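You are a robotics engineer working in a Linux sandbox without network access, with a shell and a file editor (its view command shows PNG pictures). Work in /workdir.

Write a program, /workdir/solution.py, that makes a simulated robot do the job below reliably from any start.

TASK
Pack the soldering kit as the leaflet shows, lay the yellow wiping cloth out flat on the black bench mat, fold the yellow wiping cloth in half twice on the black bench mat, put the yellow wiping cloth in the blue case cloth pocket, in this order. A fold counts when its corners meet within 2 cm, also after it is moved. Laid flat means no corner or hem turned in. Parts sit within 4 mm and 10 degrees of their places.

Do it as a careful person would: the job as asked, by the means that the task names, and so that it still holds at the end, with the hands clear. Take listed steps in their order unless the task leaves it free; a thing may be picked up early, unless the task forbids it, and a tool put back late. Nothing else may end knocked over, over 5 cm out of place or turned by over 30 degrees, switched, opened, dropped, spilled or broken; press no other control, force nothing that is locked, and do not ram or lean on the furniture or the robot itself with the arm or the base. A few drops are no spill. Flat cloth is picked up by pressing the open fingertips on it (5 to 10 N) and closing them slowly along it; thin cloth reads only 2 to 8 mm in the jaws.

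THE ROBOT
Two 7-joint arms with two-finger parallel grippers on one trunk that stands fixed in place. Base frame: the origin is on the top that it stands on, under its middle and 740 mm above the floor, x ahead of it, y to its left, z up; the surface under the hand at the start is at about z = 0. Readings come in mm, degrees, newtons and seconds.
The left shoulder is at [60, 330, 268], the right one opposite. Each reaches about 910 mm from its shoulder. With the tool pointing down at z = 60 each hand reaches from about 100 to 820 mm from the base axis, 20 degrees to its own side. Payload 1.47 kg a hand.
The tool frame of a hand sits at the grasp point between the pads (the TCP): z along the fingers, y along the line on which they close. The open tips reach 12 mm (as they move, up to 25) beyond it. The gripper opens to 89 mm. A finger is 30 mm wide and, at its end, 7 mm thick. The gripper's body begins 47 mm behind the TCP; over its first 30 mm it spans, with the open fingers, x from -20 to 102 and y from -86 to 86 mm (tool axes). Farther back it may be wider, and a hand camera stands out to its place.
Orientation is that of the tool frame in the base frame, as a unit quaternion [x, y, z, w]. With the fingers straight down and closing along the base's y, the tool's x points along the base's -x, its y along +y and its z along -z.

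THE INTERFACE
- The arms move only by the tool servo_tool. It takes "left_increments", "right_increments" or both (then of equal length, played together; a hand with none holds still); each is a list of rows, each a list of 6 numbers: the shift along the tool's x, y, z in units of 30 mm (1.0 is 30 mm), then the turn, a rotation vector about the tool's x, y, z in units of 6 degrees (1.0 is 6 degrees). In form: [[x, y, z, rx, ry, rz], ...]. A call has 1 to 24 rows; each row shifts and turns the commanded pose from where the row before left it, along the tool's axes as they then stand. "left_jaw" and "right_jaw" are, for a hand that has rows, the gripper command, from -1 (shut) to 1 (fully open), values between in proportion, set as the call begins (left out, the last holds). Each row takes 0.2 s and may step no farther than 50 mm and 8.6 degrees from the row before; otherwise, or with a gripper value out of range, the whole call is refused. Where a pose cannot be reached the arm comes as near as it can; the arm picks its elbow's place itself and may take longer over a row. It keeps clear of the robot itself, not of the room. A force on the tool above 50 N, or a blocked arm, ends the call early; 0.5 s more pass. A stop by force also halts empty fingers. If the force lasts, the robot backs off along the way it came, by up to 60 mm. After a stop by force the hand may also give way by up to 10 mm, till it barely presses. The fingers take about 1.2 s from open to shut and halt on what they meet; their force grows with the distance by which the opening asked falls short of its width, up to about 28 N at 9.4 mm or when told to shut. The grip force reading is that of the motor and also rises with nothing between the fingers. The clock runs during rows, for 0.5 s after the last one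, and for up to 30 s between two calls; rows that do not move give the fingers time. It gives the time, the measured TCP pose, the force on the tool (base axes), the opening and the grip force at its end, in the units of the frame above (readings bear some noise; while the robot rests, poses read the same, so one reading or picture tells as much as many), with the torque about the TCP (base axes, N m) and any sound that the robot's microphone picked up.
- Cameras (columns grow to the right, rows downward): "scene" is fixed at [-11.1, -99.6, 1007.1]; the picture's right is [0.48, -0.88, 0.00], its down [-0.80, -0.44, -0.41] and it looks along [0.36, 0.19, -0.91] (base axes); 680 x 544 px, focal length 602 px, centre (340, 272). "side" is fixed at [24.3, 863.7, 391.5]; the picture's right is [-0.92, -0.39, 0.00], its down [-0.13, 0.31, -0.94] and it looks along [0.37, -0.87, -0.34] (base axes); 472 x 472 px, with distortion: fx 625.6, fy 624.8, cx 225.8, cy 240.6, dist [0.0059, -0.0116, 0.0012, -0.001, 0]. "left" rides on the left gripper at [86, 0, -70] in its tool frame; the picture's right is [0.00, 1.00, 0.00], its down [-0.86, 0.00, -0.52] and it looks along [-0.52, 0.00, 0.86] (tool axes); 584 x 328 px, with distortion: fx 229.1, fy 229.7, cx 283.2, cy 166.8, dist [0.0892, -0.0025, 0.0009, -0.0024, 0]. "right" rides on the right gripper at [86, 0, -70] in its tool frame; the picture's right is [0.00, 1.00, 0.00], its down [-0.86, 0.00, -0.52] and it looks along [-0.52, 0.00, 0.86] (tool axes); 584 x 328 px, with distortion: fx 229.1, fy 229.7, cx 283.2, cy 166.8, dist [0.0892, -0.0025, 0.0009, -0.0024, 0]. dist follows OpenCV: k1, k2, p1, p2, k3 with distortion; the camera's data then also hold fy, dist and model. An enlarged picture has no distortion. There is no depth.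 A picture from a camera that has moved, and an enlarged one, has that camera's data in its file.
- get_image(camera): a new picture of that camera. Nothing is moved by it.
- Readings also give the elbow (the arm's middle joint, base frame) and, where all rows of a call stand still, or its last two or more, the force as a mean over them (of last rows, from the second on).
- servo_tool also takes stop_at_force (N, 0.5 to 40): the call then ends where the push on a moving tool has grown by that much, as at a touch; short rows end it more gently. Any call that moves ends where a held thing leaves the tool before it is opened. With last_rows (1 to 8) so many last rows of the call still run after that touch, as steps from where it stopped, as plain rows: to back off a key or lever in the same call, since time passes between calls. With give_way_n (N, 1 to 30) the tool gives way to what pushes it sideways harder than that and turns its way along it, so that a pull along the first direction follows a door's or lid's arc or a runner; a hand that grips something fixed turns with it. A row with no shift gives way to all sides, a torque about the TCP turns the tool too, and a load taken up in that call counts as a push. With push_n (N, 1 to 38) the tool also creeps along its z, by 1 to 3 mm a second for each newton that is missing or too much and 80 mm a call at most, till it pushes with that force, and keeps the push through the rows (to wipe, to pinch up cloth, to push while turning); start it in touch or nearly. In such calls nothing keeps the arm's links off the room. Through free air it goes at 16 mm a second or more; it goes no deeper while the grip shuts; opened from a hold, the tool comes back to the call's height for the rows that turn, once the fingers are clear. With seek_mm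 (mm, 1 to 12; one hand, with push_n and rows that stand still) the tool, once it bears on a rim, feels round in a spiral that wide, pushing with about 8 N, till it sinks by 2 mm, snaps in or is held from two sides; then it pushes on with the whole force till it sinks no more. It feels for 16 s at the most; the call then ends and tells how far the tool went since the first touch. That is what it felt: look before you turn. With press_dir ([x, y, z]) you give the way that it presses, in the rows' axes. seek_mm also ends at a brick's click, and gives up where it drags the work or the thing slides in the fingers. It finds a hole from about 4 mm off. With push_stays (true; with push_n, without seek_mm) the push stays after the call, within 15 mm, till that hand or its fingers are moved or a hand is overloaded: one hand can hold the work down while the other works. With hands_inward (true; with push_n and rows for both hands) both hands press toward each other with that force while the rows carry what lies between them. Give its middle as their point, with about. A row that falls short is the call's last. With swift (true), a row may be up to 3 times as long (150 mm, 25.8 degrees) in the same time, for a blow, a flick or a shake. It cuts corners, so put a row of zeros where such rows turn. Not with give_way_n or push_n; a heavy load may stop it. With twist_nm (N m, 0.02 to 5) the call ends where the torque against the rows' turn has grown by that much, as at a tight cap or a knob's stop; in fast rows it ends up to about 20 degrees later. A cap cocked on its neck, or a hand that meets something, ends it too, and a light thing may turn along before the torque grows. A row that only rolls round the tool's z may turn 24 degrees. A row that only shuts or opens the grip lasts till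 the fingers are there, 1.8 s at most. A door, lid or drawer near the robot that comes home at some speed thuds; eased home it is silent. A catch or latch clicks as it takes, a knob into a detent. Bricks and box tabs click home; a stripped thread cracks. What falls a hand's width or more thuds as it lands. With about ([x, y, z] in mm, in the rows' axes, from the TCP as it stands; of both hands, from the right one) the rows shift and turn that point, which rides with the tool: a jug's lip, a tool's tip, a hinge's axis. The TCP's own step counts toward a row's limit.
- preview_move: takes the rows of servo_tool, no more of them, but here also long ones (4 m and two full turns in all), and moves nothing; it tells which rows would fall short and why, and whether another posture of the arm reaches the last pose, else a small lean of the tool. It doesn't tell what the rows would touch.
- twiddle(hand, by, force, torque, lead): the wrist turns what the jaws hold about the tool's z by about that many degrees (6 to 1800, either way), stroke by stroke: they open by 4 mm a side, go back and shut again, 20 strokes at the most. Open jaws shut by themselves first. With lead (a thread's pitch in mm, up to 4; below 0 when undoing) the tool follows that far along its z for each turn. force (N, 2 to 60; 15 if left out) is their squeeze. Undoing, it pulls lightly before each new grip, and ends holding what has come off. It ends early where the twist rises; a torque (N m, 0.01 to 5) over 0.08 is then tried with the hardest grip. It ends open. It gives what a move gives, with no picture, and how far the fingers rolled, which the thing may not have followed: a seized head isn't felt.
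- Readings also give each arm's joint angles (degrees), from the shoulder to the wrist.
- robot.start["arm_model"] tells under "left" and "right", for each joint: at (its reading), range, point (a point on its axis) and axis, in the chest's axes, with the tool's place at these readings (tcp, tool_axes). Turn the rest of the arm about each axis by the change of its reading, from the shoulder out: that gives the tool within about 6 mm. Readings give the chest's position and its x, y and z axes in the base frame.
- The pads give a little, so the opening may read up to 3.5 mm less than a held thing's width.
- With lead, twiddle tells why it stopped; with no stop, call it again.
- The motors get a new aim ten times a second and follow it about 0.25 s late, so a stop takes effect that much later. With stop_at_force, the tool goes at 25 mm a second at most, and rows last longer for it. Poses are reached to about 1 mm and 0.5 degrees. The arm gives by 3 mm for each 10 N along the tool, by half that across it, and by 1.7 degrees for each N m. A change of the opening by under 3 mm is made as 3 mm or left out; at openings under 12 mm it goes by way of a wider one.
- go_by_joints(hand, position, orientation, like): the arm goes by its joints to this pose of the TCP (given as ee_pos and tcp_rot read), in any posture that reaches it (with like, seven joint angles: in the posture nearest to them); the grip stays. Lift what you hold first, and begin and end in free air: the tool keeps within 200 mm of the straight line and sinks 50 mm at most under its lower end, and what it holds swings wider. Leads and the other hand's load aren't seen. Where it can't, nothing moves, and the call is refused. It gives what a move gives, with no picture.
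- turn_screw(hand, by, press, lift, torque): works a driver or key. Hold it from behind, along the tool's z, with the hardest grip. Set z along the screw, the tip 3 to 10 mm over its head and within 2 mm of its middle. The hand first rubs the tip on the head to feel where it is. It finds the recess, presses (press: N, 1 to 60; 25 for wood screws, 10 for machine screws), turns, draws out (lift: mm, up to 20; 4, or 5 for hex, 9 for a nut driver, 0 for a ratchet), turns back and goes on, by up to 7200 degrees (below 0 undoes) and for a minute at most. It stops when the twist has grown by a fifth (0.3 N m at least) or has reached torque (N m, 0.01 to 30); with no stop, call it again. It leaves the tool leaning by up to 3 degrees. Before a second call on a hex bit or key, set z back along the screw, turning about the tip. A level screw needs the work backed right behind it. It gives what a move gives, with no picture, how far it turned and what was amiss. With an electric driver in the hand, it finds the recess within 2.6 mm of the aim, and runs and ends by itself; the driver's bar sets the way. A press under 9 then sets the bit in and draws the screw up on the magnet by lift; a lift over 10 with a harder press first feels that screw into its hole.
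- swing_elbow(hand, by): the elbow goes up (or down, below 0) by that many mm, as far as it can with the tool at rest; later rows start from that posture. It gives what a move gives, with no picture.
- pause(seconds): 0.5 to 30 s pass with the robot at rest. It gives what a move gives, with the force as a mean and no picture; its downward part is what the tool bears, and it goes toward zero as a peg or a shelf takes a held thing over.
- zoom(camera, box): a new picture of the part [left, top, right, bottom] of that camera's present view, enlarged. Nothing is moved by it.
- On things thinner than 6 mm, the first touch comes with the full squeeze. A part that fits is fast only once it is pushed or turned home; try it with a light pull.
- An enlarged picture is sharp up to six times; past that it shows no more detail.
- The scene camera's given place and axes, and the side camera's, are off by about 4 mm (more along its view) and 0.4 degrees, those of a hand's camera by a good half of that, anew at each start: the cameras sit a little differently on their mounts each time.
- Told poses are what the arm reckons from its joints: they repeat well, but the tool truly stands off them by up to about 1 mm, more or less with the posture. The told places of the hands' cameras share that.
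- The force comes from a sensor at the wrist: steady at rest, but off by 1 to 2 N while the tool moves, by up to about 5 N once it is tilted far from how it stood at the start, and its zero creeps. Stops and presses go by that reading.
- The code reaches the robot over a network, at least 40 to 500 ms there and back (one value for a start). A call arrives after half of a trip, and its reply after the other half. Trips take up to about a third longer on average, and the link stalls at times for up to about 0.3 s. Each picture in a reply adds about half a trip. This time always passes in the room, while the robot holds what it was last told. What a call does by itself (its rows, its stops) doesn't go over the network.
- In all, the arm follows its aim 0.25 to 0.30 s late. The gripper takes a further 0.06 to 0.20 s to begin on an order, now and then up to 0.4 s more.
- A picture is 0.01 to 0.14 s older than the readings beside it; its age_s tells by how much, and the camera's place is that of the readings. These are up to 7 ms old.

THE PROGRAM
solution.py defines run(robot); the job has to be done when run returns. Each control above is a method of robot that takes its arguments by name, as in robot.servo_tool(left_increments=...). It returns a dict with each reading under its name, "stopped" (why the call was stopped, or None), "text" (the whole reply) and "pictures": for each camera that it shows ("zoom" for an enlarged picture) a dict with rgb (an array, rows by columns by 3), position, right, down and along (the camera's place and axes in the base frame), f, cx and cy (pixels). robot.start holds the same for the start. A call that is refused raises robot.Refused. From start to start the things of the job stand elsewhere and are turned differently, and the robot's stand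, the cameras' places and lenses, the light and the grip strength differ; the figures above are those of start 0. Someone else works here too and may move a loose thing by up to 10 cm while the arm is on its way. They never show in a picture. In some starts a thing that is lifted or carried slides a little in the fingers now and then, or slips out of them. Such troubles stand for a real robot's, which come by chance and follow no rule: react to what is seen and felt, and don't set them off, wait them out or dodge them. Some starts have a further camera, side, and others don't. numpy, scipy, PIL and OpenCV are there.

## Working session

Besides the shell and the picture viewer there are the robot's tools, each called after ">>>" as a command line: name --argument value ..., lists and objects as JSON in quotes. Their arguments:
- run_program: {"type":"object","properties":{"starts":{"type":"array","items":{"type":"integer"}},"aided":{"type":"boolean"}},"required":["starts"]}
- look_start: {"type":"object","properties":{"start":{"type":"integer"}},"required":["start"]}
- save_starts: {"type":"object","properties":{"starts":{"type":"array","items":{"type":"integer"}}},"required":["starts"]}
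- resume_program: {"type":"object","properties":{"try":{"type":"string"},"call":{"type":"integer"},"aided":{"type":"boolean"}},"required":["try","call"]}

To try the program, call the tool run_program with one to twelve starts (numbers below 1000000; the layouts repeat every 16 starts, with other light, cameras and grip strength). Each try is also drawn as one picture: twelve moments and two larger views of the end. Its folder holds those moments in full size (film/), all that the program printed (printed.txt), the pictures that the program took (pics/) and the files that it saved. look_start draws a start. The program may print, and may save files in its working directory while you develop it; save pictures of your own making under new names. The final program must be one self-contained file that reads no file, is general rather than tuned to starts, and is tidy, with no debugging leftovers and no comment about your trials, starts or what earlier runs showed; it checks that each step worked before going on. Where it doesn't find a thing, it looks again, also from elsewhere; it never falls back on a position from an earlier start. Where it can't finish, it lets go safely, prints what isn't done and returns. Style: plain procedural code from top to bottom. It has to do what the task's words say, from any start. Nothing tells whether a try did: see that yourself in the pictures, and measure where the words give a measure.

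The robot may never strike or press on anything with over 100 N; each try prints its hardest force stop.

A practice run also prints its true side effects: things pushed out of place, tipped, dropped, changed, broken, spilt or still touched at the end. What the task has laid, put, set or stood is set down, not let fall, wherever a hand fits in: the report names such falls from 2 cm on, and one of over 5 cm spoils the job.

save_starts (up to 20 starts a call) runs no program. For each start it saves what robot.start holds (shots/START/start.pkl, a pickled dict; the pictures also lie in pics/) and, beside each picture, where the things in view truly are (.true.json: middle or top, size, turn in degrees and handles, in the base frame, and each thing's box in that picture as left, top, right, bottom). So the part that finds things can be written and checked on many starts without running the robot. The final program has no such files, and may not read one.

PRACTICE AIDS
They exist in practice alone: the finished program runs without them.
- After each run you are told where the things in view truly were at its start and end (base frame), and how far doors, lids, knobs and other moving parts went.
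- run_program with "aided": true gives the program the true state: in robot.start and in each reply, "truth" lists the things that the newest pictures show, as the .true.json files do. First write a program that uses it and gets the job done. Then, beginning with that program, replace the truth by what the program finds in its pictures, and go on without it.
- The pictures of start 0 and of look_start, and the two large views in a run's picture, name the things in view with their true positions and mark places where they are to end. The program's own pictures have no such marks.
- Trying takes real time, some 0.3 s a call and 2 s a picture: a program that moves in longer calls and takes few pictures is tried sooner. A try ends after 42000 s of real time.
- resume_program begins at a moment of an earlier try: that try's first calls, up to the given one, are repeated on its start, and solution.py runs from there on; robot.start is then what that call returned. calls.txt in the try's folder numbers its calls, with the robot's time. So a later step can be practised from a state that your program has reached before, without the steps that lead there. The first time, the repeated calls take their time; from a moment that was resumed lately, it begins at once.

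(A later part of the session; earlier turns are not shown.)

```bash
cd /workdir; wc -l src/*.py e*.py; cat src/a_head.py src/d_motion.py
```

```text
  129 src/a_head.py
  229 src/b_vision.py
  132 src/c_find.py
  236 src/d_motion.py
  123 src/e_look.py
  295 src/f_pack.py
   25 src/y_run.py
   31 src/z_dev.py
   32 e0.py
   22 e1.py
   85 e1c.py
   44 e2.py
   23 e3.py
   50 e4.py
   28 e5.py
   74 e6.py
   91 e7.py
   21 e8.py
    5 e9z.py
    4 ed.py
   27 exp.py
 1706 total
"""Packs the soldering kit, lays the wiping cloth flat, folds it twice and stows it.

Lengths are in mm and angles in degrees. A thing's pose is a 4 x 4 matrix. A hand's
stance is (x, y, z, yaw, tilt, roll): at zero the fingers point down and the hand camera
is on the robot's side; a positive tilt raises the camera.
"""
import math

import cv2
import numpy as np
from scipy.ndimage import gaussian_filter1d, map_coordinates
from scipy.optimize import least_squares
from scipy.spatial.transform import Rotation


# ---------------------------------------------------------------- geometry

def turn(axis, degrees):
    return Rotation.from_euler(axis, degrees, degrees=True).as_matrix()


def frame(place=(0, 0, 0), rotation=np.eye(3)):
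    pose = np.eye(4)
    pose[:3, :3], pose[:3, 3] = rotation, place
    return pose


def apply(pose, points):
    return np.asarray(points, float) @ pose[:3, :3].T + pose[:3, 3]


def nudge(step):
    """The pose for a small shift and rotation vector."""
    return frame(step[:3], Rotation.from_rotvec(step[3:], degrees=True).as_matrix())


def heading(pose):
    return math.degrees(math.atan2(pose[1, 0], pose[0, 0]))


def unit(vectors):
    return vectors / (np.linalg.norm(vectors, axis=-1, keepdims=True) + 1e-9)


def lattice(*axes):
    return np.stack(np.meshgrid(*axes, indexing='ij'), -1).reshape(-1, len(axes)).astype(float)


def lathe(*rings):
    """Vertices of a round body from its (height, radius) rings."""
    a = np.linspace(0, 2 * np.pi, 32, endpoint=False)
    return np.vstack([np.c_[r * np.cos(a), r * np.sin(a), 0 * a + z] for z, r in rings])


def brick(x, y, z):
    """Vertices of a box that stands on the origin."""
    return lattice([-x / 2, x / 2], [-y / 2, y / 2], [0, z])


# ---------------------------------------------------------------- the things of the job

# Each part: its coloured convex pieces, its size, its recess in the case and the height
# on it that the fingertips reach down to. They are listed in the leaflet's order.
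PARTS = {
    'gel bottle': dict(
        pieces=[('blue', lathe((62, 11), (75, 11), (76, 10))),
                ('white', lathe((0, 15.7), (1, 16.5), (57, 16.5), (62, 11.5)))],
        size=(33, 33, 76), recess=(-30.2, 12.9, 18.2), tips=40),
    'gas can': dict(
        pieces=[('orange', lathe((0, 18.8), (1, 19.7), (84, 19.7), (90, 14))),
                ('black', lathe((90, 12.4), (105, 12.4), (106, 11.4)))],
        size=(40, 40, 106), recess=(-30.2, 73.9, 21.3), tips=55),
    'red brush': dict(
        pieces=[('red', lathe((0, 9.7), (2, 11.2), (69, 11.2), (72, 9))),
                ('white', lathe((73, 1.6), (95, 1.6))), ('black', lathe((96, 8.7), (120, 8.7)))],
        size=(22, 22, 120), recess=(-30.2, -38.1, 12.2), tips=40),
    'blue brush': dict(
        pieces=[('blue', lathe((0, 9.7), (2, 11.2), (69, 11.2), (72, 9))),
                ('white', lathe((73, 1.6), (95, 1.6))), ('black', lathe((96, 10.7), (120, 10.7)))],
        size=(22, 22, 120), recess=(-30.2, -82, 12.2), tips=40),
    'tape spool': dict(
        pieces=[('white', lathe((22, 20.8), (23.2, 20.8), (24, 20))), ('red', lathe((2, 20.4), (22, 20.4))),
                ('black', lathe((24, 11.4)))],
        size=(41, 41, 24), recess=(-92.2, -73, 22.1), tips=12),
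    'solder reel': dict(
        pieces=[('green', lathe((39, 23.3), (41, 23.3), (42, 22.3))), ('green', lathe((0, 23.2), (3, 23.2)))],
        size=(47, 47, 42), recess=(-92.2, -4.1, 24.7), tips=18),
    'flux tin': dict(
        pieces=[('ochre', lathe((23, 26.2), (30, 26.2), (31, 25.2)))],
        size=(52, 52, 31), recess=(-92.2, 69.8, 27.4), tips=15),
    'olive box': dict(
        pieces=[('tan', brick(31.6, 55.6, 27.8))],
        size=(32, 56, 28), recess=(-149.1, -55, 17.5, 29.5), tips=14),
    'abrasive block': dict(
        pieces=[('brown', brick(31.4, 77.4, 25.7))],
        size=(32, 78, 26), recess=(-149.1, 47.8, 17.5, 40.5), tips=13),
}
CASE_HALF = (180, 110)
CASE_WALL = 4
CASE_RIM = 38
CASE_FLOOR = 4
HIGH_FOAM, LOW_FOAM = 36, 18
HIGH_FOAM_X = (-57.4, -3.4)
MAT_HALF = (167.5, 190)
MAT_TOP = 2

# Each colour's hue and its tolerance.
COLOURS = {'orange': (26, 10), 'red': (2, 13), 'brown': (10, 13), 'tan': (36, 11), 'ochre': (42, 9),
           'yellow': (48, 11), 'green': (140, 28), 'blue': (218, 20)}


def is_round(name):
    return len(PARTS[name]['recess']) == 3


def foam_top(name):
    return HIGH_FOAM if PARTS[name]['recess'][0] > HIGH_FOAM_X[0] else LOW_FOAM


def seat(name, case):
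    """The pose of a part when it sits in its recess."""
    return case @ frame((*PARTS[name]['recess'][:2], CASE_FLOOR))


def hull_of(name):
    """Vertices of the plain solid that encloses a part."""
    x, y, z = PARTS[name]['size']
    return lathe((0, x / 2), (z, x / 2)) if is_round(name) else brick(x, y, z)


# ---------------------------------------------------------------- moving the hands

HANDS = ('left', 'right')
SIDE = {'left': 1, 'right': -1}
DOWN = np.diag([-1.0, 1, -1])
FULL_OPENING = 89
FINGER_HALF = 15
REST_JOINTS = [33, -42, -52, 112, -32, 96, -163]
UP = np.array([0, 0, 1.0, 0, 0, 0])


class Unfinished(Exception):
    """A step can't be done; the text tells what is left."""


def other(hand):
    return 'right' if hand == 'left' else 'left'


def pose_of(stance):
    x, y, z, yaw, tilt, roll = stance
    return frame((x, y, z), turn('ZXY', (yaw, roll, tilt)) @ DOWN)


def stance_of(pose, hand):
    """The stance for a tool pose, with the yaw within the range of that hand's wrist."""
    yaw, roll, tilt = Rotation.from_matrix(pose[:3, :3] @ DOWN).as_euler('ZXY', degrees=True)
    yaw = SIDE[hand] * ((SIDE[hand] * yaw + 70) % 360 - 70)
    return np.r_[pose[:3, 3], yaw, tilt, roll]


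def tool(job, hand):
    reading = job['reading']
    return frame(reading[hand + '_ee_pos'], Rotation.from_quat(reading[hand + '_tcp_rot']).as_matrix())


def stance(job, hand):
    return stance_of(tool(job, hand), hand)


def opening(job, hand):
    return job['reading'][hand + '_opening']


def tip_reach(width):
    """How far the fingertips reach beyond the TCP at an opening."""
    return math.sqrt(55 ** 2 - (width / 2 - 9) ** 2) - 30


def rows_through(stances):
    poses = [pose_of(each) for each in stances]
    steps = [np.linalg.inv(a) @ b for a, b in zip(poses, poses[1:])]
    return [[*map(float, step[:3, 3] / 30), *map(float, Rotation.from_matrix(step[:3, :3]).as_rotvec(degrees=True) / 6)]
            for step in steps]


def follow(job, paths, **options):
    """Plays each hand's stances, one a row. Returns why it was stopped, or None."""
    rows = {hand: rows_through([stance(job, hand), *path]) for hand, path in paths.items()}
    for first in range(0, max(map(len, rows.values())), 24):
        calls = {hand + '_increments': each[first:first + 24] for hand, each in rows.items()}
        job['reading'] = job['robot'].servo_tool(**calls, **options)
        if job['reading']['stopped']:
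            return job['reading']['stopped']
    return None


def move(job, goals, speed=150, **options):
    """Takes each hand straight to its stance, easing in and out."""
    starts = {hand: stance(job, hand) for hand in goals}
    spans = [np.abs(goals[hand] - starts[hand]) for hand in goals]
    count = math.ceil(max(max(np.linalg.norm(span[:3]) / (speed * .2), span[3:].sum() / 6.5) for span in spans) + .01)
    if 'stop_at_force' in options or count < 3:
        shares = np.arange(1, count + 1) / count
    else:
        pace = np.r_[.3, .7, np.ones(count - 2), .7, .3]
        shares = np.cumsum(pace) / pace.sum()
    return follow(job, {hand: starts[hand] + np.outer(shares, goals[hand] - starts[hand]) for hand in goals}, **options)


def set_jaws(job, widths, **options):
    calls = {hand + '_increments': [[0.0] * 6] for hand in widths}
    calls.update({hand + '_jaw': float(np.clip(2 * width / FULL_OPENING - 1, -1, 1)) for hand, width in widths.items()})
    job['reading'] = job['robot'].servo_tool(**calls, **options)


def hindrance(job, hand, stances):
    """None if the arm can follow these stances from where it is, else 'end' or 'way'."""
    path = [stance(job, hand)]
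    for goal in stances:
        count = math.ceil(np.abs(goal - path[-1])[3:].sum() / 70 + .01)
        path += list(np.linspace(path[-1], goal, count + 1)[1:])
    try:
        text = job['robot'].preview_move(**{hand + '_increments': rows_through(path)[:24]})['text']
    except job['robot'].Refused:
        return 'way'
    if 'fall short' not in text:
        return None
    log('   cannot', hand, [list(map(int, each)) for each in stances], job['reading'][hand + '_joint angles'], text)
    return 'end' if 'no clear posture' in text else 'way'


def first_in_reach(job, hand, ways, before=(), after=()):
    """The first of these ways that the arm can follow, or None."""
    for way in ways:
        reason = hindrance(job, hand, [*before, *way, *after])
        if reason != 'way':
            return None if reason else way
    return None


# ---------------------------------------------------------------- keeping clear

def hand_boxes(width):
    """The gripper, its camera and the wrist as (low, high) corners in the tool frame."""
    half, tip = width / 2, tip_reach(width)
    fingers = [[(-FINGER_HALF, half, tip - 25), (FINGER_HALF, half + 9, tip)],
               [(-FINGER_HALF, half, tip - 48), (FINGER_HALF, half + 15, tip - 25)],
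               [(-FINGER_HALF, half, -85), (FINGER_HALF, half + 41, tip - 48)]]
    mirrored = [[(low[0], -high[1], low[2]), (high[0], -low[1], high[2])] for low, high in fingers]
    body = [[(-20, -55, -80), (20, 55, -47)], [(-38, -58, -150), (38, 58, -80)], [(-55, -55, -300), (55, 55, -150)],
            [(68, -18, -100), (102, 18, -50)], [(30, -10, -135), (80, 10, -80)]]
    return np.array(fingers + mirrored + body, float)


def box_corners(boxes):
    return np.array([lattice(*box.T) for box in boxes])


def surface(name):
    """Points all over a part, in its own frame."""
    x, y, z = PARTS[name]['size']
    heights = np.linspace(0, z, int(z // 10) + 2)
    if is_round(name):
        return np.vstack([lathe(*[(h, x / 2) for h in heights])[::2], lathe((z, x / 5))[::8]])
    return lattice(np.linspace(-x / 2, x / 2, 5), np.linspace(-y / 2, y / 2, 10), heights)


def case_surface():
    points = lattice(np.linspace(-CASE_HALF[0], CASE_HALF[0], 37), np.linspace(-CASE_HALF[1], CASE_HALF[1], 23), [0])
    points[:, 2] = case_height(points)
    return points


def case_height(points):
    """The height of the case's foam, walls or pocket floor at places in its own frame."""
    x, y = points[..., 0], points[..., 1]
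    pocket = (x > HIGH_FOAM_X[1] + 4) & (x < CASE_HALF[0] - CASE_WALL) & (np.abs(y) < CASE_HALF[1] - CASE_WALL)
    return np.select([pocket, x > HIGH_FOAM_X[0] - 4], [CASE_FLOOR, CASE_RIM], LOW_FOAM + CASE_RIM - HIGH_FOAM)


def leaflet_surface():
    """The space of the leaflet, which leans back from the mat's far edge, in the mat's frame."""
    points = lattice([0], np.arange(-230, 221, 15), np.arange(0, 271, 15))
    points[:, 0] = MAT_HALF[0] + 5 + .48 * points[:, 2]
    return points


def obstacles(job, but=None):
    clouds = [apply(job['case'], case_surface()), apply(job['mat'], leaflet_surface()), job['cloth']]
    return np.vstack(clouds + [apply(pose, surface(name)) for name, pose in job['parts'].items() if name != but])


def gap(pose, boxes, points):
    """The least distance of boxes that ride with the tool from the points and the bench."""
    local = (points - pose[:3, 3]) @ pose[:3, :3]
    local = local[(np.abs(local - [0, 0, -100]) < [150, 130, 240]).all(1)]
    outside = np.maximum(np.maximum(boxes[:, :1] - local, local - boxes[:, 1:]), 0)
    middles, halves = boxes.mean(1), np.ptp(boxes, axis=1) / 2
    lowest = (apply(pose, middles)[:, 2] - halves @ np.abs(pose[2, :3])).min() - MAT_TOP
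    return min(np.linalg.norm(outside, axis=2).min(initial=50), lowest)


def route(start, goal, boxes, points, via=None):
    """The lowest clear way up, across and down from one stance to another."""
    for height in np.arange(max(start[2], goal[2]), 400, 12):
        corners = [np.r_[each[:2], height, each[3:]] for each in (start, goal)]
        if via is not None:
            corners.insert(1, np.r_[via, height, (start[3:] + goal[3:]) / 2])
        legs = [np.linspace(a, b, int(np.abs(b - a).sum() / 25) + 2) for a, b in zip(corners, corners[1:])]
        if all(gap(pose_of(each), boxes, points) > 12 for each in np.vstack(legs)):
            break
    return corners + [goal]


def routes(hand, start, goal, boxes, points, vias=()):
    """Routes in order of preference: low and short ones first, then ones that bend away from the arm's foot."""
    def cost(way):
        return way[0][2] + .2 * np.linalg.norm(np.diff(np.array(way)[:, :2], axis=0), axis=1).sum()
    yield from sorted((route(start, goal, boxes, points, via) for via in (None, *vias)), key=cost)[:2]
    middle = (start[:2] + goal[:2]) / 2
    for shift in ((70, -30), (130, -90)):
        yield route(start, goal, boxes, points, middle + np.array(shift) * [1, SIDE[hand]])


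def go_along(job, hand, stances, speed=200):
    for goal in stances:
        if np.abs(goal - stance(job, hand)).max() > 2:
            stopped = move(job, {hand: goal}, speed)
            if stopped:
                return stopped
    return None


def travel(job, hand, goal):
    """Takes an empty hand to a stance by a clear route. Returns whether it got there."""
    goal = np.array(goal, float)
    way = route(stance(job, hand), goal, hand_boxes(opening(job, hand)), obstacles(job))
    return not go_along(job, hand, way) and np.abs(stance(job, hand) - goal).max() < 5


def parking(hand):
    return np.array([330, 590 * SIDE[hand], 370, 30 * SIDE[hand], 0, 0], float)


def park(job, hands=HANDS):
    """Raises the hands and takes them out to the sides, clear of the work and of the cameras."""
    for hand in hands:
        here = stance(job, hand)
        if here[2] < 250:
            travel(job, hand, np.r_[np.clip(here[0], 300, 400), here[1], 260, here[3], 0, 0])
    goals = {hand: parking(hand) for hand in hands if np.abs(stance(job, hand) - parking(hand)).max() > 10}
    if goals:
        move(job, goals, 220)
    for hand in hands:
        if np.abs(np.subtract(job['reading'][hand + '_joint angles'], REST_JOINTS)).max() > 40:
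            rest = pose_of(parking(hand))
            log('  rewinding', hand, job['reading'][hand + '_joint angles'])
            try:
                job['reading'] = job['robot'].go_by_joints(
                    hand=hand, position=rest[:3, 3].tolist(), like=REST_JOINTS,
                    orientation=Rotation.from_matrix(rest[:3, :3]).as_quat().tolist())
            except job['robot'].Refused as refusal:
                log('  refused', refusal)
                continue
```

```bash
cd /workdir; cat src/b_vision.py src/c_find.py
```

```text
# ---------------------------------------------------------------- pictures

def white_gains(rgb):
    """Channel gains that turn a camera's greys neutral."""
    pixels = rgb.reshape(-1, 3)[::7].astype(float) + 1
    gains = np.ones(3)
    for share in (50, 40, 30):
        lit = pixels[(pixels.max(1) > 60) & (pixels.max(1) < 245)]
        tint = np.ptp(lit * gains, axis=1) / lit.max(1)
        grey = lit[tint <= np.percentile(tint, share)]
        gains = np.median(grey.mean(1, keepdims=True) / grey, 0)
    return gains


def prepare(picture, gains, mount):
    """A view: the picture in neutral colours, with its camera's corrected pose."""
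    view = {key: picture[key] for key in ('f', 'cx', 'cy')}
    view['fy'] = picture.get('fy', picture['f'])
    view['dist'] = picture.get('dist', np.zeros(5))
    axes = np.column_stack([picture['right'], picture['down'], picture['along']])
    view['pose'] = frame(picture['position'], axes) @ mount
    view['rgb'] = cv2.GaussianBlur((picture['rgb'] * gains).astype(np.float32), (0, 0), 0.8)
    view['masks'] = {}
    return view


def project(view, points, camera=None):
    camera = view['pose'] if camera is None else camera
    local = (np.asarray(points, float) - camera[:3, 3]) @ camera[:3, :3]
    depth = np.maximum(local[..., 2], 1)
    x, y = np.clip(local[..., 0] / depth, -3, 3), np.clip(local[..., 1] / depth, -3, 3)
    k1, k2, p1, p2, k3 = view['dist']
    r2 = x * x + y * y
    radial = 1 + r2 * (k1 + r2 * (k2 + r2 * k3))
    u = x * radial + 2 * p1 * x * y + p2 * (r2 + 2 * x * x)
    v = y * radial + p1 * (r2 + 2 * y * y) + 2 * p2 * x * y
    return np.stack([view['f'] * u + view['cx'], view['fy'] * v + view['cy']], -1)


def in_view(view, pixels, margin=2):
    return ((pixels > margin) & (pixels < np.array(view['rgb'].shape[1::-1]) - margin)).all(-1)


def pixels_per_mm(view, points):
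    return view['f'] / np.maximum((points - view['pose'][:3, 3]) @ view['pose'][:3, 2], 20)


def ramp(value, middle, width):
    return np.clip((value - middle) / width + 0.5, 0, 1)


def mask(view, colour):
    """How much each pixel has the colour; a clear difference amounts to about 1."""
    if colour not in view['masks']:
        rgb = view['rgb']
        top, low = rgb.max(2), rgb.min(2)
        if colour == 'white':
            value = np.log(low + 10) / 1.3
        elif colour == 'black':
            value = -np.log(top + 10) / 1.3
        elif colour == 'mat':
            value = ramp(-top / (np.percentile(top, 6) + 5), -1.4, .4)
        elif colour == 'not foam':
            red = rgb[..., 0] - 0.6 * np.maximum(rgb[..., 2] - rgb[..., 0], 0)
            value = -np.sqrt(np.maximum(red, 14)) / 3.5
        else:
            hue, tolerance = COLOURS[colour]
            off = np.abs((cv2.cvtColor(rgb, cv2.COLOR_RGB2HSV)[..., 0] - hue + 180) % 360 - 180)
            value = ramp(-off, -tolerance, 6) * ramp((top - low) / (top + 40), .26, .16)
        view['masks'][colour] = value.astype(np.float32)
    return view['masks'][colour]


def sample(image, pixels):
    return map_coordinates(image, [pixels[..., 1] - .5, pixels[..., 0] - .5], order=1, mode='nearest')


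def bench_map(view, image, corner, shape, step, height):
    """The picture laid onto a level plane: rows run along x and columns along y."""
    points = lattice(np.arange(shape[0]) * step + corner[0], np.arange(shape[1]) * step + corner[1], [height])
    pixels = project(view, points)
    return (sample(image, pixels) * in_view(view, pixels)).reshape(shape).astype(np.float32)


def cover(view, solids):
    """The pixels that these convex solids hide."""
    hidden = np.zeros(view['rgb'].shape[:2], np.float32)
    for vertices in solids:
        cv2.fillConvexPoly(hidden, cv2.convexHull(project(view, vertices).astype(np.int32)), 1)
    return hidden


# ---------------------------------------------------------------- fitting models to edges

def outline(view, pose, vertices):
    """Points along a convex solid's outline (own frame), with outward normals in the picture."""
    pixels = project(view, apply(pose, vertices)).astype(np.float32)
    ring = cv2.convexHull(pixels, returnPoints=False)[:, 0]
    ring = np.r_[ring, ring[0]]
    along = np.r_[0, np.cumsum(np.linalg.norm(np.diff(vertices[ring], axis=0), axis=1))]
    marks = np.arange(1, along[-1], 2.0)
    if not len(marks):
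        return np.empty((0, 3)), np.empty((0, 2))
    points, ahead = (np.column_stack([np.interp(marks + shift, along, axis, period=along[-1])
                                      for axis in vertices[ring].T]) for shift in (-0.2, 0.2))
    here = project(view, apply(pose, points))
    normals = unit(project(view, apply(pose, ahead)) - here) @ [[0, -1], [1, 0]]
    return points, normals * np.sign(((here - pixels.mean(0)) * normals).sum(1, keepdims=True))


def part_edges(name, hidden=None):
    """A function that lists the part's visible edges as (colour, points, normals)."""
    def edges(view, pose):
        pieces = sorted(PARTS[name]['pieces'],
                        key=lambda piece: np.linalg.norm(apply(pose, piece[1].mean(0)) - view['pose'][:3, 3]))
        found = []
        for index, (colour, vertices) in enumerate(pieces):
            points, normals = outline(view, pose, vertices)
            pixels = project(view, apply(pose, points))
            free = sample(cover(view, [apply(pose, near) for _, near in pieces[:index]]), pixels) < .5
            found.append((colour, points[free], normals[free]))
        return found
    return edges


def level_edges(colour, points, outward, solids=()):
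    """The same for level edges; outward points away from the colour."""
    def edges(view, pose):
        here = project(view, apply(pose, points))
        normals = unit(project(view, apply(pose, points + np.cross(outward, [0, 0, 1]))) - here) @ [[0, -1], [1, 0]]
        normals *= np.sign(((project(view, apply(pose, points + outward)) - here) * normals).sum(1, keepdims=True))
        free = sample(cv2.dilate(cover(view, solids), np.ones((7, 7))), here) < .5
        return [(colour, points[free], normals[free])]
    return edges


def rectangle(x, y, half_x, half_y, z, count=10):
    """Points on a level rectangle's sides, and their outward directions."""
    t = np.linspace(-.85, .85, count)
    sides = [(np.c_[0 * t + s, t], [s, 0, 0]) for s in (-1, 1)] + [(np.c_[t, 0 * t + s], [0, s, 0]) for s in (-1, 1)]
    points = np.vstack([np.c_[side * [half_x, half_y] + [x, y], 0 * t + z] for side, _ in sides])
    return points, np.repeat([way for _, way in sides], count, 0).astype(float)


def case_edges(solids=()):
    """The rims of the recesses and of the foam."""
    points, outward = [], []
    for name, part in PARTS.items():
        x, y, *half = part['recess']
        if is_round(name):
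            spokes = lathe((0, 1))
            rim = spokes * half[0] + [x, y, foam_top(name)], spokes
        else:
            rim = rectangle(x, y, *half, foam_top(name))
        points.append(rim[0])
        outward.append(rim[1])
    inner_x, inner_y = np.array(CASE_HALF) - CASE_WALL
    step, pocket = HIGH_FOAM_X
    for near, far, z in ((-inner_x, step, LOW_FOAM), (step, pocket, HIGH_FOAM)):
        rim, ways = rectangle((near + far) / 2, 0, (far - near) / 2, inner_y, z, 14)
        keep = np.abs(rim[:, 0] - step) > 1
        points.append(rim[keep])
        outward.append(-ways[keep])
    return level_edges('not foam', np.vstack(points), np.vstack(outward), solids)


def match_edges(view, pose, edges, reach):
    """Where the picture shows each model edge, within reach (mm) of where it is expected."""
    steps = np.linspace(-1, 1, 41)
    found, expected = [], 0
    for colour, points, normals in edges(view, pose):
        world = apply(pose, points)
        scale = pixels_per_mm(view, world)
        span = np.maximum(reach * scale, 2.5)
        here = project(view, world)
        lines = here[:, None] + normals[:, None] * (span[:, None] * steps)[..., None]
        seen = in_view(view, lines).all(1)
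        way = normals[:, None]
        gap = way * np.maximum(2.5, .12 * span)[:, None, None]
        fall = sample(mask(view, colour), lines - gap) - sample(mask(view, colour), lines + gap)
        gap = way * np.maximum(.7, .04 * span)[:, None, None]
        contrast = np.linalg.norm([sample(channel, lines - gap) - sample(channel, lines + gap)
                                   for channel in view['rgb'].transpose(2, 0, 1)], axis=0)
        merit = gaussian_filter1d(np.clip(fall, 0, .4) * contrast, 1, axis=1) * (1 - .3 * steps ** 2)
        best = merit.argmax(1)
        rows = np.arange(len(points))
        good = seen & (fall[rows, best] > .15) & (best > 0) & (best < len(steps) - 1)
        found.append((points[good], lines[rows, best][good], (normals / scale[:, None])[good]))
        expected += seen.sum()
    return [np.concatenate(column) for column in zip(*found)], expected


def snap(views, edges, pose, freedom, reach, mount_freedom=(0,) * 6, pivot=np.eye(4)):
    """Fits a model to the edges in some views of one camera.

    freedom tells how far the pose may be off along and about the axes of a pivot on the model,
    mount_freedom the same for the camera. Returns the pose, the camera's correction and the share of
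    the model's edges that the pictures bear out.
    """
    spread = np.r_[freedom, mount_freedom].astype(float)
    free = spread > 0

    def unpack(x):
        step = np.zeros(12)
        step[free] = x * spread[free]
        return pose @ pivot @ nudge(step[:6]) @ np.linalg.inv(pivot), nudge(step[6:])

    def misfit(x, matches):
        fitted, mount = unpack(x)
        return np.concatenate([((project(view, apply(fitted, points), view['pose'] @ mount) - pixels) * normals).sum(1)
                               for view, ((points, pixels, normals), _) in zip(views, matches)])

    x = np.zeros(free.sum())
    for window in [reach] + [w for w in (10, 7, 5, 3.5, 2.5, 1.5) if w <= reach] + [1.5]:
        fitted, mount = unpack(x)
        matches = [match_edges({**view, 'pose': view['pose'] @ mount}, fitted, edges, window) for view in views]
        if sum(len(match[0][0]) for match in matches) < 12:
            return pose, np.eye(4), 0.0
        soft = window / 5

        def residuals(x):
            off = misfit(x, matches)
            return np.r_[np.sign(off) * np.sqrt(np.log1p((off / soft) ** 2)), x]
        x = least_squares(residuals, x, diff_step=None, max_nfev=25).x
    tolerance = max(0.7, 0.8 / float(pixels_per_mm(views[0], pose[:3, 3])))
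    support = (np.abs(misfit(x, matches)) < tolerance).sum() / max(sum(match[1] for match in matches), 30)
    return (*unpack(x), float(support))


# ---------------------------------------------------------------- finding things

BENCH_CORNER, BENCH_SIZE = np.array([60, -750]), np.array([560, 1500])


def find_pattern(view, colour, pattern, height):
    """The level pose at which a weight pattern (4 mm cells) best matches a colour."""
    image = mask(view, colour)
    corner = BENCH_CORNER - 200
    shape = tuple((BENCH_SIZE + 400) // 4)
    seen = bench_map(view, np.ones_like(image), corner, shape, 4, height)
    plan = bench_map(view, image - np.median(image), corner, shape, 4, height)
    middle = (np.array(pattern.shape[::-1]) - 1) / 2
    best = -np.inf, None
    for angle in range(-24, 25, 3):
        turned = cv2.warpAffine(pattern, cv2.getRotationMatrix2D(tuple(middle), angle, 1), pattern.shape[::-1])
        _, score, _, (column, row) = cv2.minMaxLoc(cv2.matchTemplate(plan * seen, turned, cv2.TM_CCORR))
        if score > best[0]:
            best = score, frame((*(corner + 4 * (np.array([row, column]) + middle[::-1])), 0), turn('z', angle))
    return best[1]


def pattern_cells(half):
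    """The x and y of a pattern's cells, with room to turn it."""
    axis = np.arange(-max(half) - 60, max(half) + 61, 4.0)
    return np.meshgrid(axis, axis, indexing='ij')


def find_case(view, solids=()):
    x, y = pattern_cells(CASE_HALF)
    inside = (np.abs(x) < CASE_HALF[0]) & (np.abs(y) < CASE_HALF[1])
    near = (np.abs(x) < CASE_HALF[0] + 24) & (np.abs(y) < CASE_HALF[1] + 24)
    blue = inside & (x > HIGH_FOAM_X[1])
    for part in PARTS.values():
        cx, cy, *half = part['recess']
        if len(half) == 1:
            blue |= np.hypot(x - cx, y - cy) < half[0]
        else:
            blue |= (np.abs(x - cx) < half[0]) & (np.abs(y - cy) < half[1])
    guess = find_pattern(view, 'blue', np.where(blue, 1, -1.0 * near).astype(np.float32), LOW_FOAM)
    pose, _, support = snap([view], case_edges(solids), guess, (20, 20, 3, .3, .3, 5), 12)
    return frame((*pose[:2, 3], 0), turn('z', heading(pose))), support


def find_mat(view):
    x, y = pattern_cells(MAT_HALF)
    depth = np.minimum(MAT_HALF[0] - np.abs(x), MAT_HALF[1] - np.abs(y))
    pattern = np.select([depth > 50, depth > 0, depth > -24], [.3, 1, -1], 0).astype(np.float32)
    guess = find_pattern(view, 'mat', pattern, MAT_TOP)
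    edges = level_edges('black', *rectangle(0, 0, *MAT_HALF, MAT_TOP, 30))
    pose, _, support = snap([view], edges, guess, (20, 20, 0, 0, 0, 5), 12)
    return pose, support


def likeness(view, name, poses):
    """For each pose, how well the part's colours fill its outline and end there."""
    ways = lathe((0, 1))[::2, :2]
    scores = []
    for colour, vertices in PARTS[name]['pieces']:
        vertices = vertices[::4] if len(vertices) > 8 else vertices
        world = np.einsum('pij,vj->pvi', poses[:, :3, :3], vertices) + poses[:, None, :3, 3]
        pixels = project(view, world)
        middle = pixels.mean(1, keepdims=True)
        axis = np.linalg.svd(pixels - middle, full_matrices=False)
        stretch = np.einsum('dk,pk,pkj->pdj', ways, 1 / (axis.S + 1e-6), axis.Vh)
        rim = np.take_along_axis(pixels, (stretch @ pixels.transpose(0, 2, 1)).argmax(2)[..., None], 1)
        rim = (rim + np.roll(rim, 2, 1)) / 2
        outer = rim + unit(stretch + np.roll(stretch, 2, 1)) * 6 * pixels_per_mm(view, world.mean(1))[:, None, None]
        inner = np.concatenate([middle + (rim - middle) * share for share in (.65, .87)], 1)
        image = mask(view, colour)
        score = np.clip(sample(image, inner).mean(1) - sample(image, outer).mean(1), -1, 1)
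        scores.append(score * in_view(view, middle[:, 0]))
    return scores[0] if len(scores) == 1 else .7 * scores[0] + .3 * np.mean(scores[1:], 0)


def postures(name, usual):
    """The rotations in which a part may rest: the usual one, or the others."""
    upright, lying = [np.eye(3)], [turn('y', 90)]
    if 'brush' in name:
        return lying if usual else []
    if usual:
        return upright
    return lying + [turn('y', 180)] if is_round(name) else lying + [turn('x', 90)]


def find_part(view, name, usual=True, area=None, floor=lambda places: MAT_TOP):
    """The part's pose and how sure that is (0 to 1). area tells which places to search."""
    colour, vertices = PARTS[name]['pieces'][0]
    best = None, 0.0
    for posture in postures(name, usual):
        level = frame((0, 0, -apply(frame(rotation=posture), hull_of(name))[:, 2].min()), posture)
        middle = apply(level, vertices.mean(0))
        places = lattice(*[np.arange(c, c + s, 3.0) for c, s in zip(BENCH_CORNER, BENCH_SIZE)], [middle[2]])
        if area is not None:
            places = places[area(places)]
        places[:, 2] += floor(places)
        pixels = project(view, places)
        seeds = in_view(view, pixels)
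        if colour in COLOURS:
            seeds &= sample(mask(view, colour), pixels) > .3
        places = places[seeds]
        if not len(places):
            continue
        spins = [0] if is_round(name) and abs(posture[2, 2]) > .5 else range(0, 360 if is_round(name) else 180, 12)
        poses = []
        for spin in spins:
            batch = np.repeat([frame(rotation=turn('z', spin)) @ frame(-middle) @ level], len(places), 0)
            batch[:, :3, 3] += places
            poses.append(batch)
        scores = np.concatenate([likeness(view, name, batch) for batch in poses])
        poses, centres = np.concatenate(poses), np.tile(places, (len(spins), 1))
        for _ in range(3):
            index = scores.argmax()
            if scores[index] < .2:
                break
            pose, sure = refit(view, name, poses[index], 5)
            if sure > best[1]:
                best = pose, sure
            scores[np.linalg.norm(centres - centres[index], axis=1) < 20] = 0
    return best


def refit(view, name, pose, reach):
    """Fits a resting part near a pose. Returns its pose and how sure that is."""
    level = np.abs(pose[2, :3]) < .5
    freedom = np.r_[10 * level, 10 * ~level]
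    if is_round(name):
        freedom[5] = 0
    pose, _, support = snap([view], part_edges(name), pose, freedom, reach)
    return pose, support * float(ramp(likeness(view, name, pose[None])[0], .3, .5))
```

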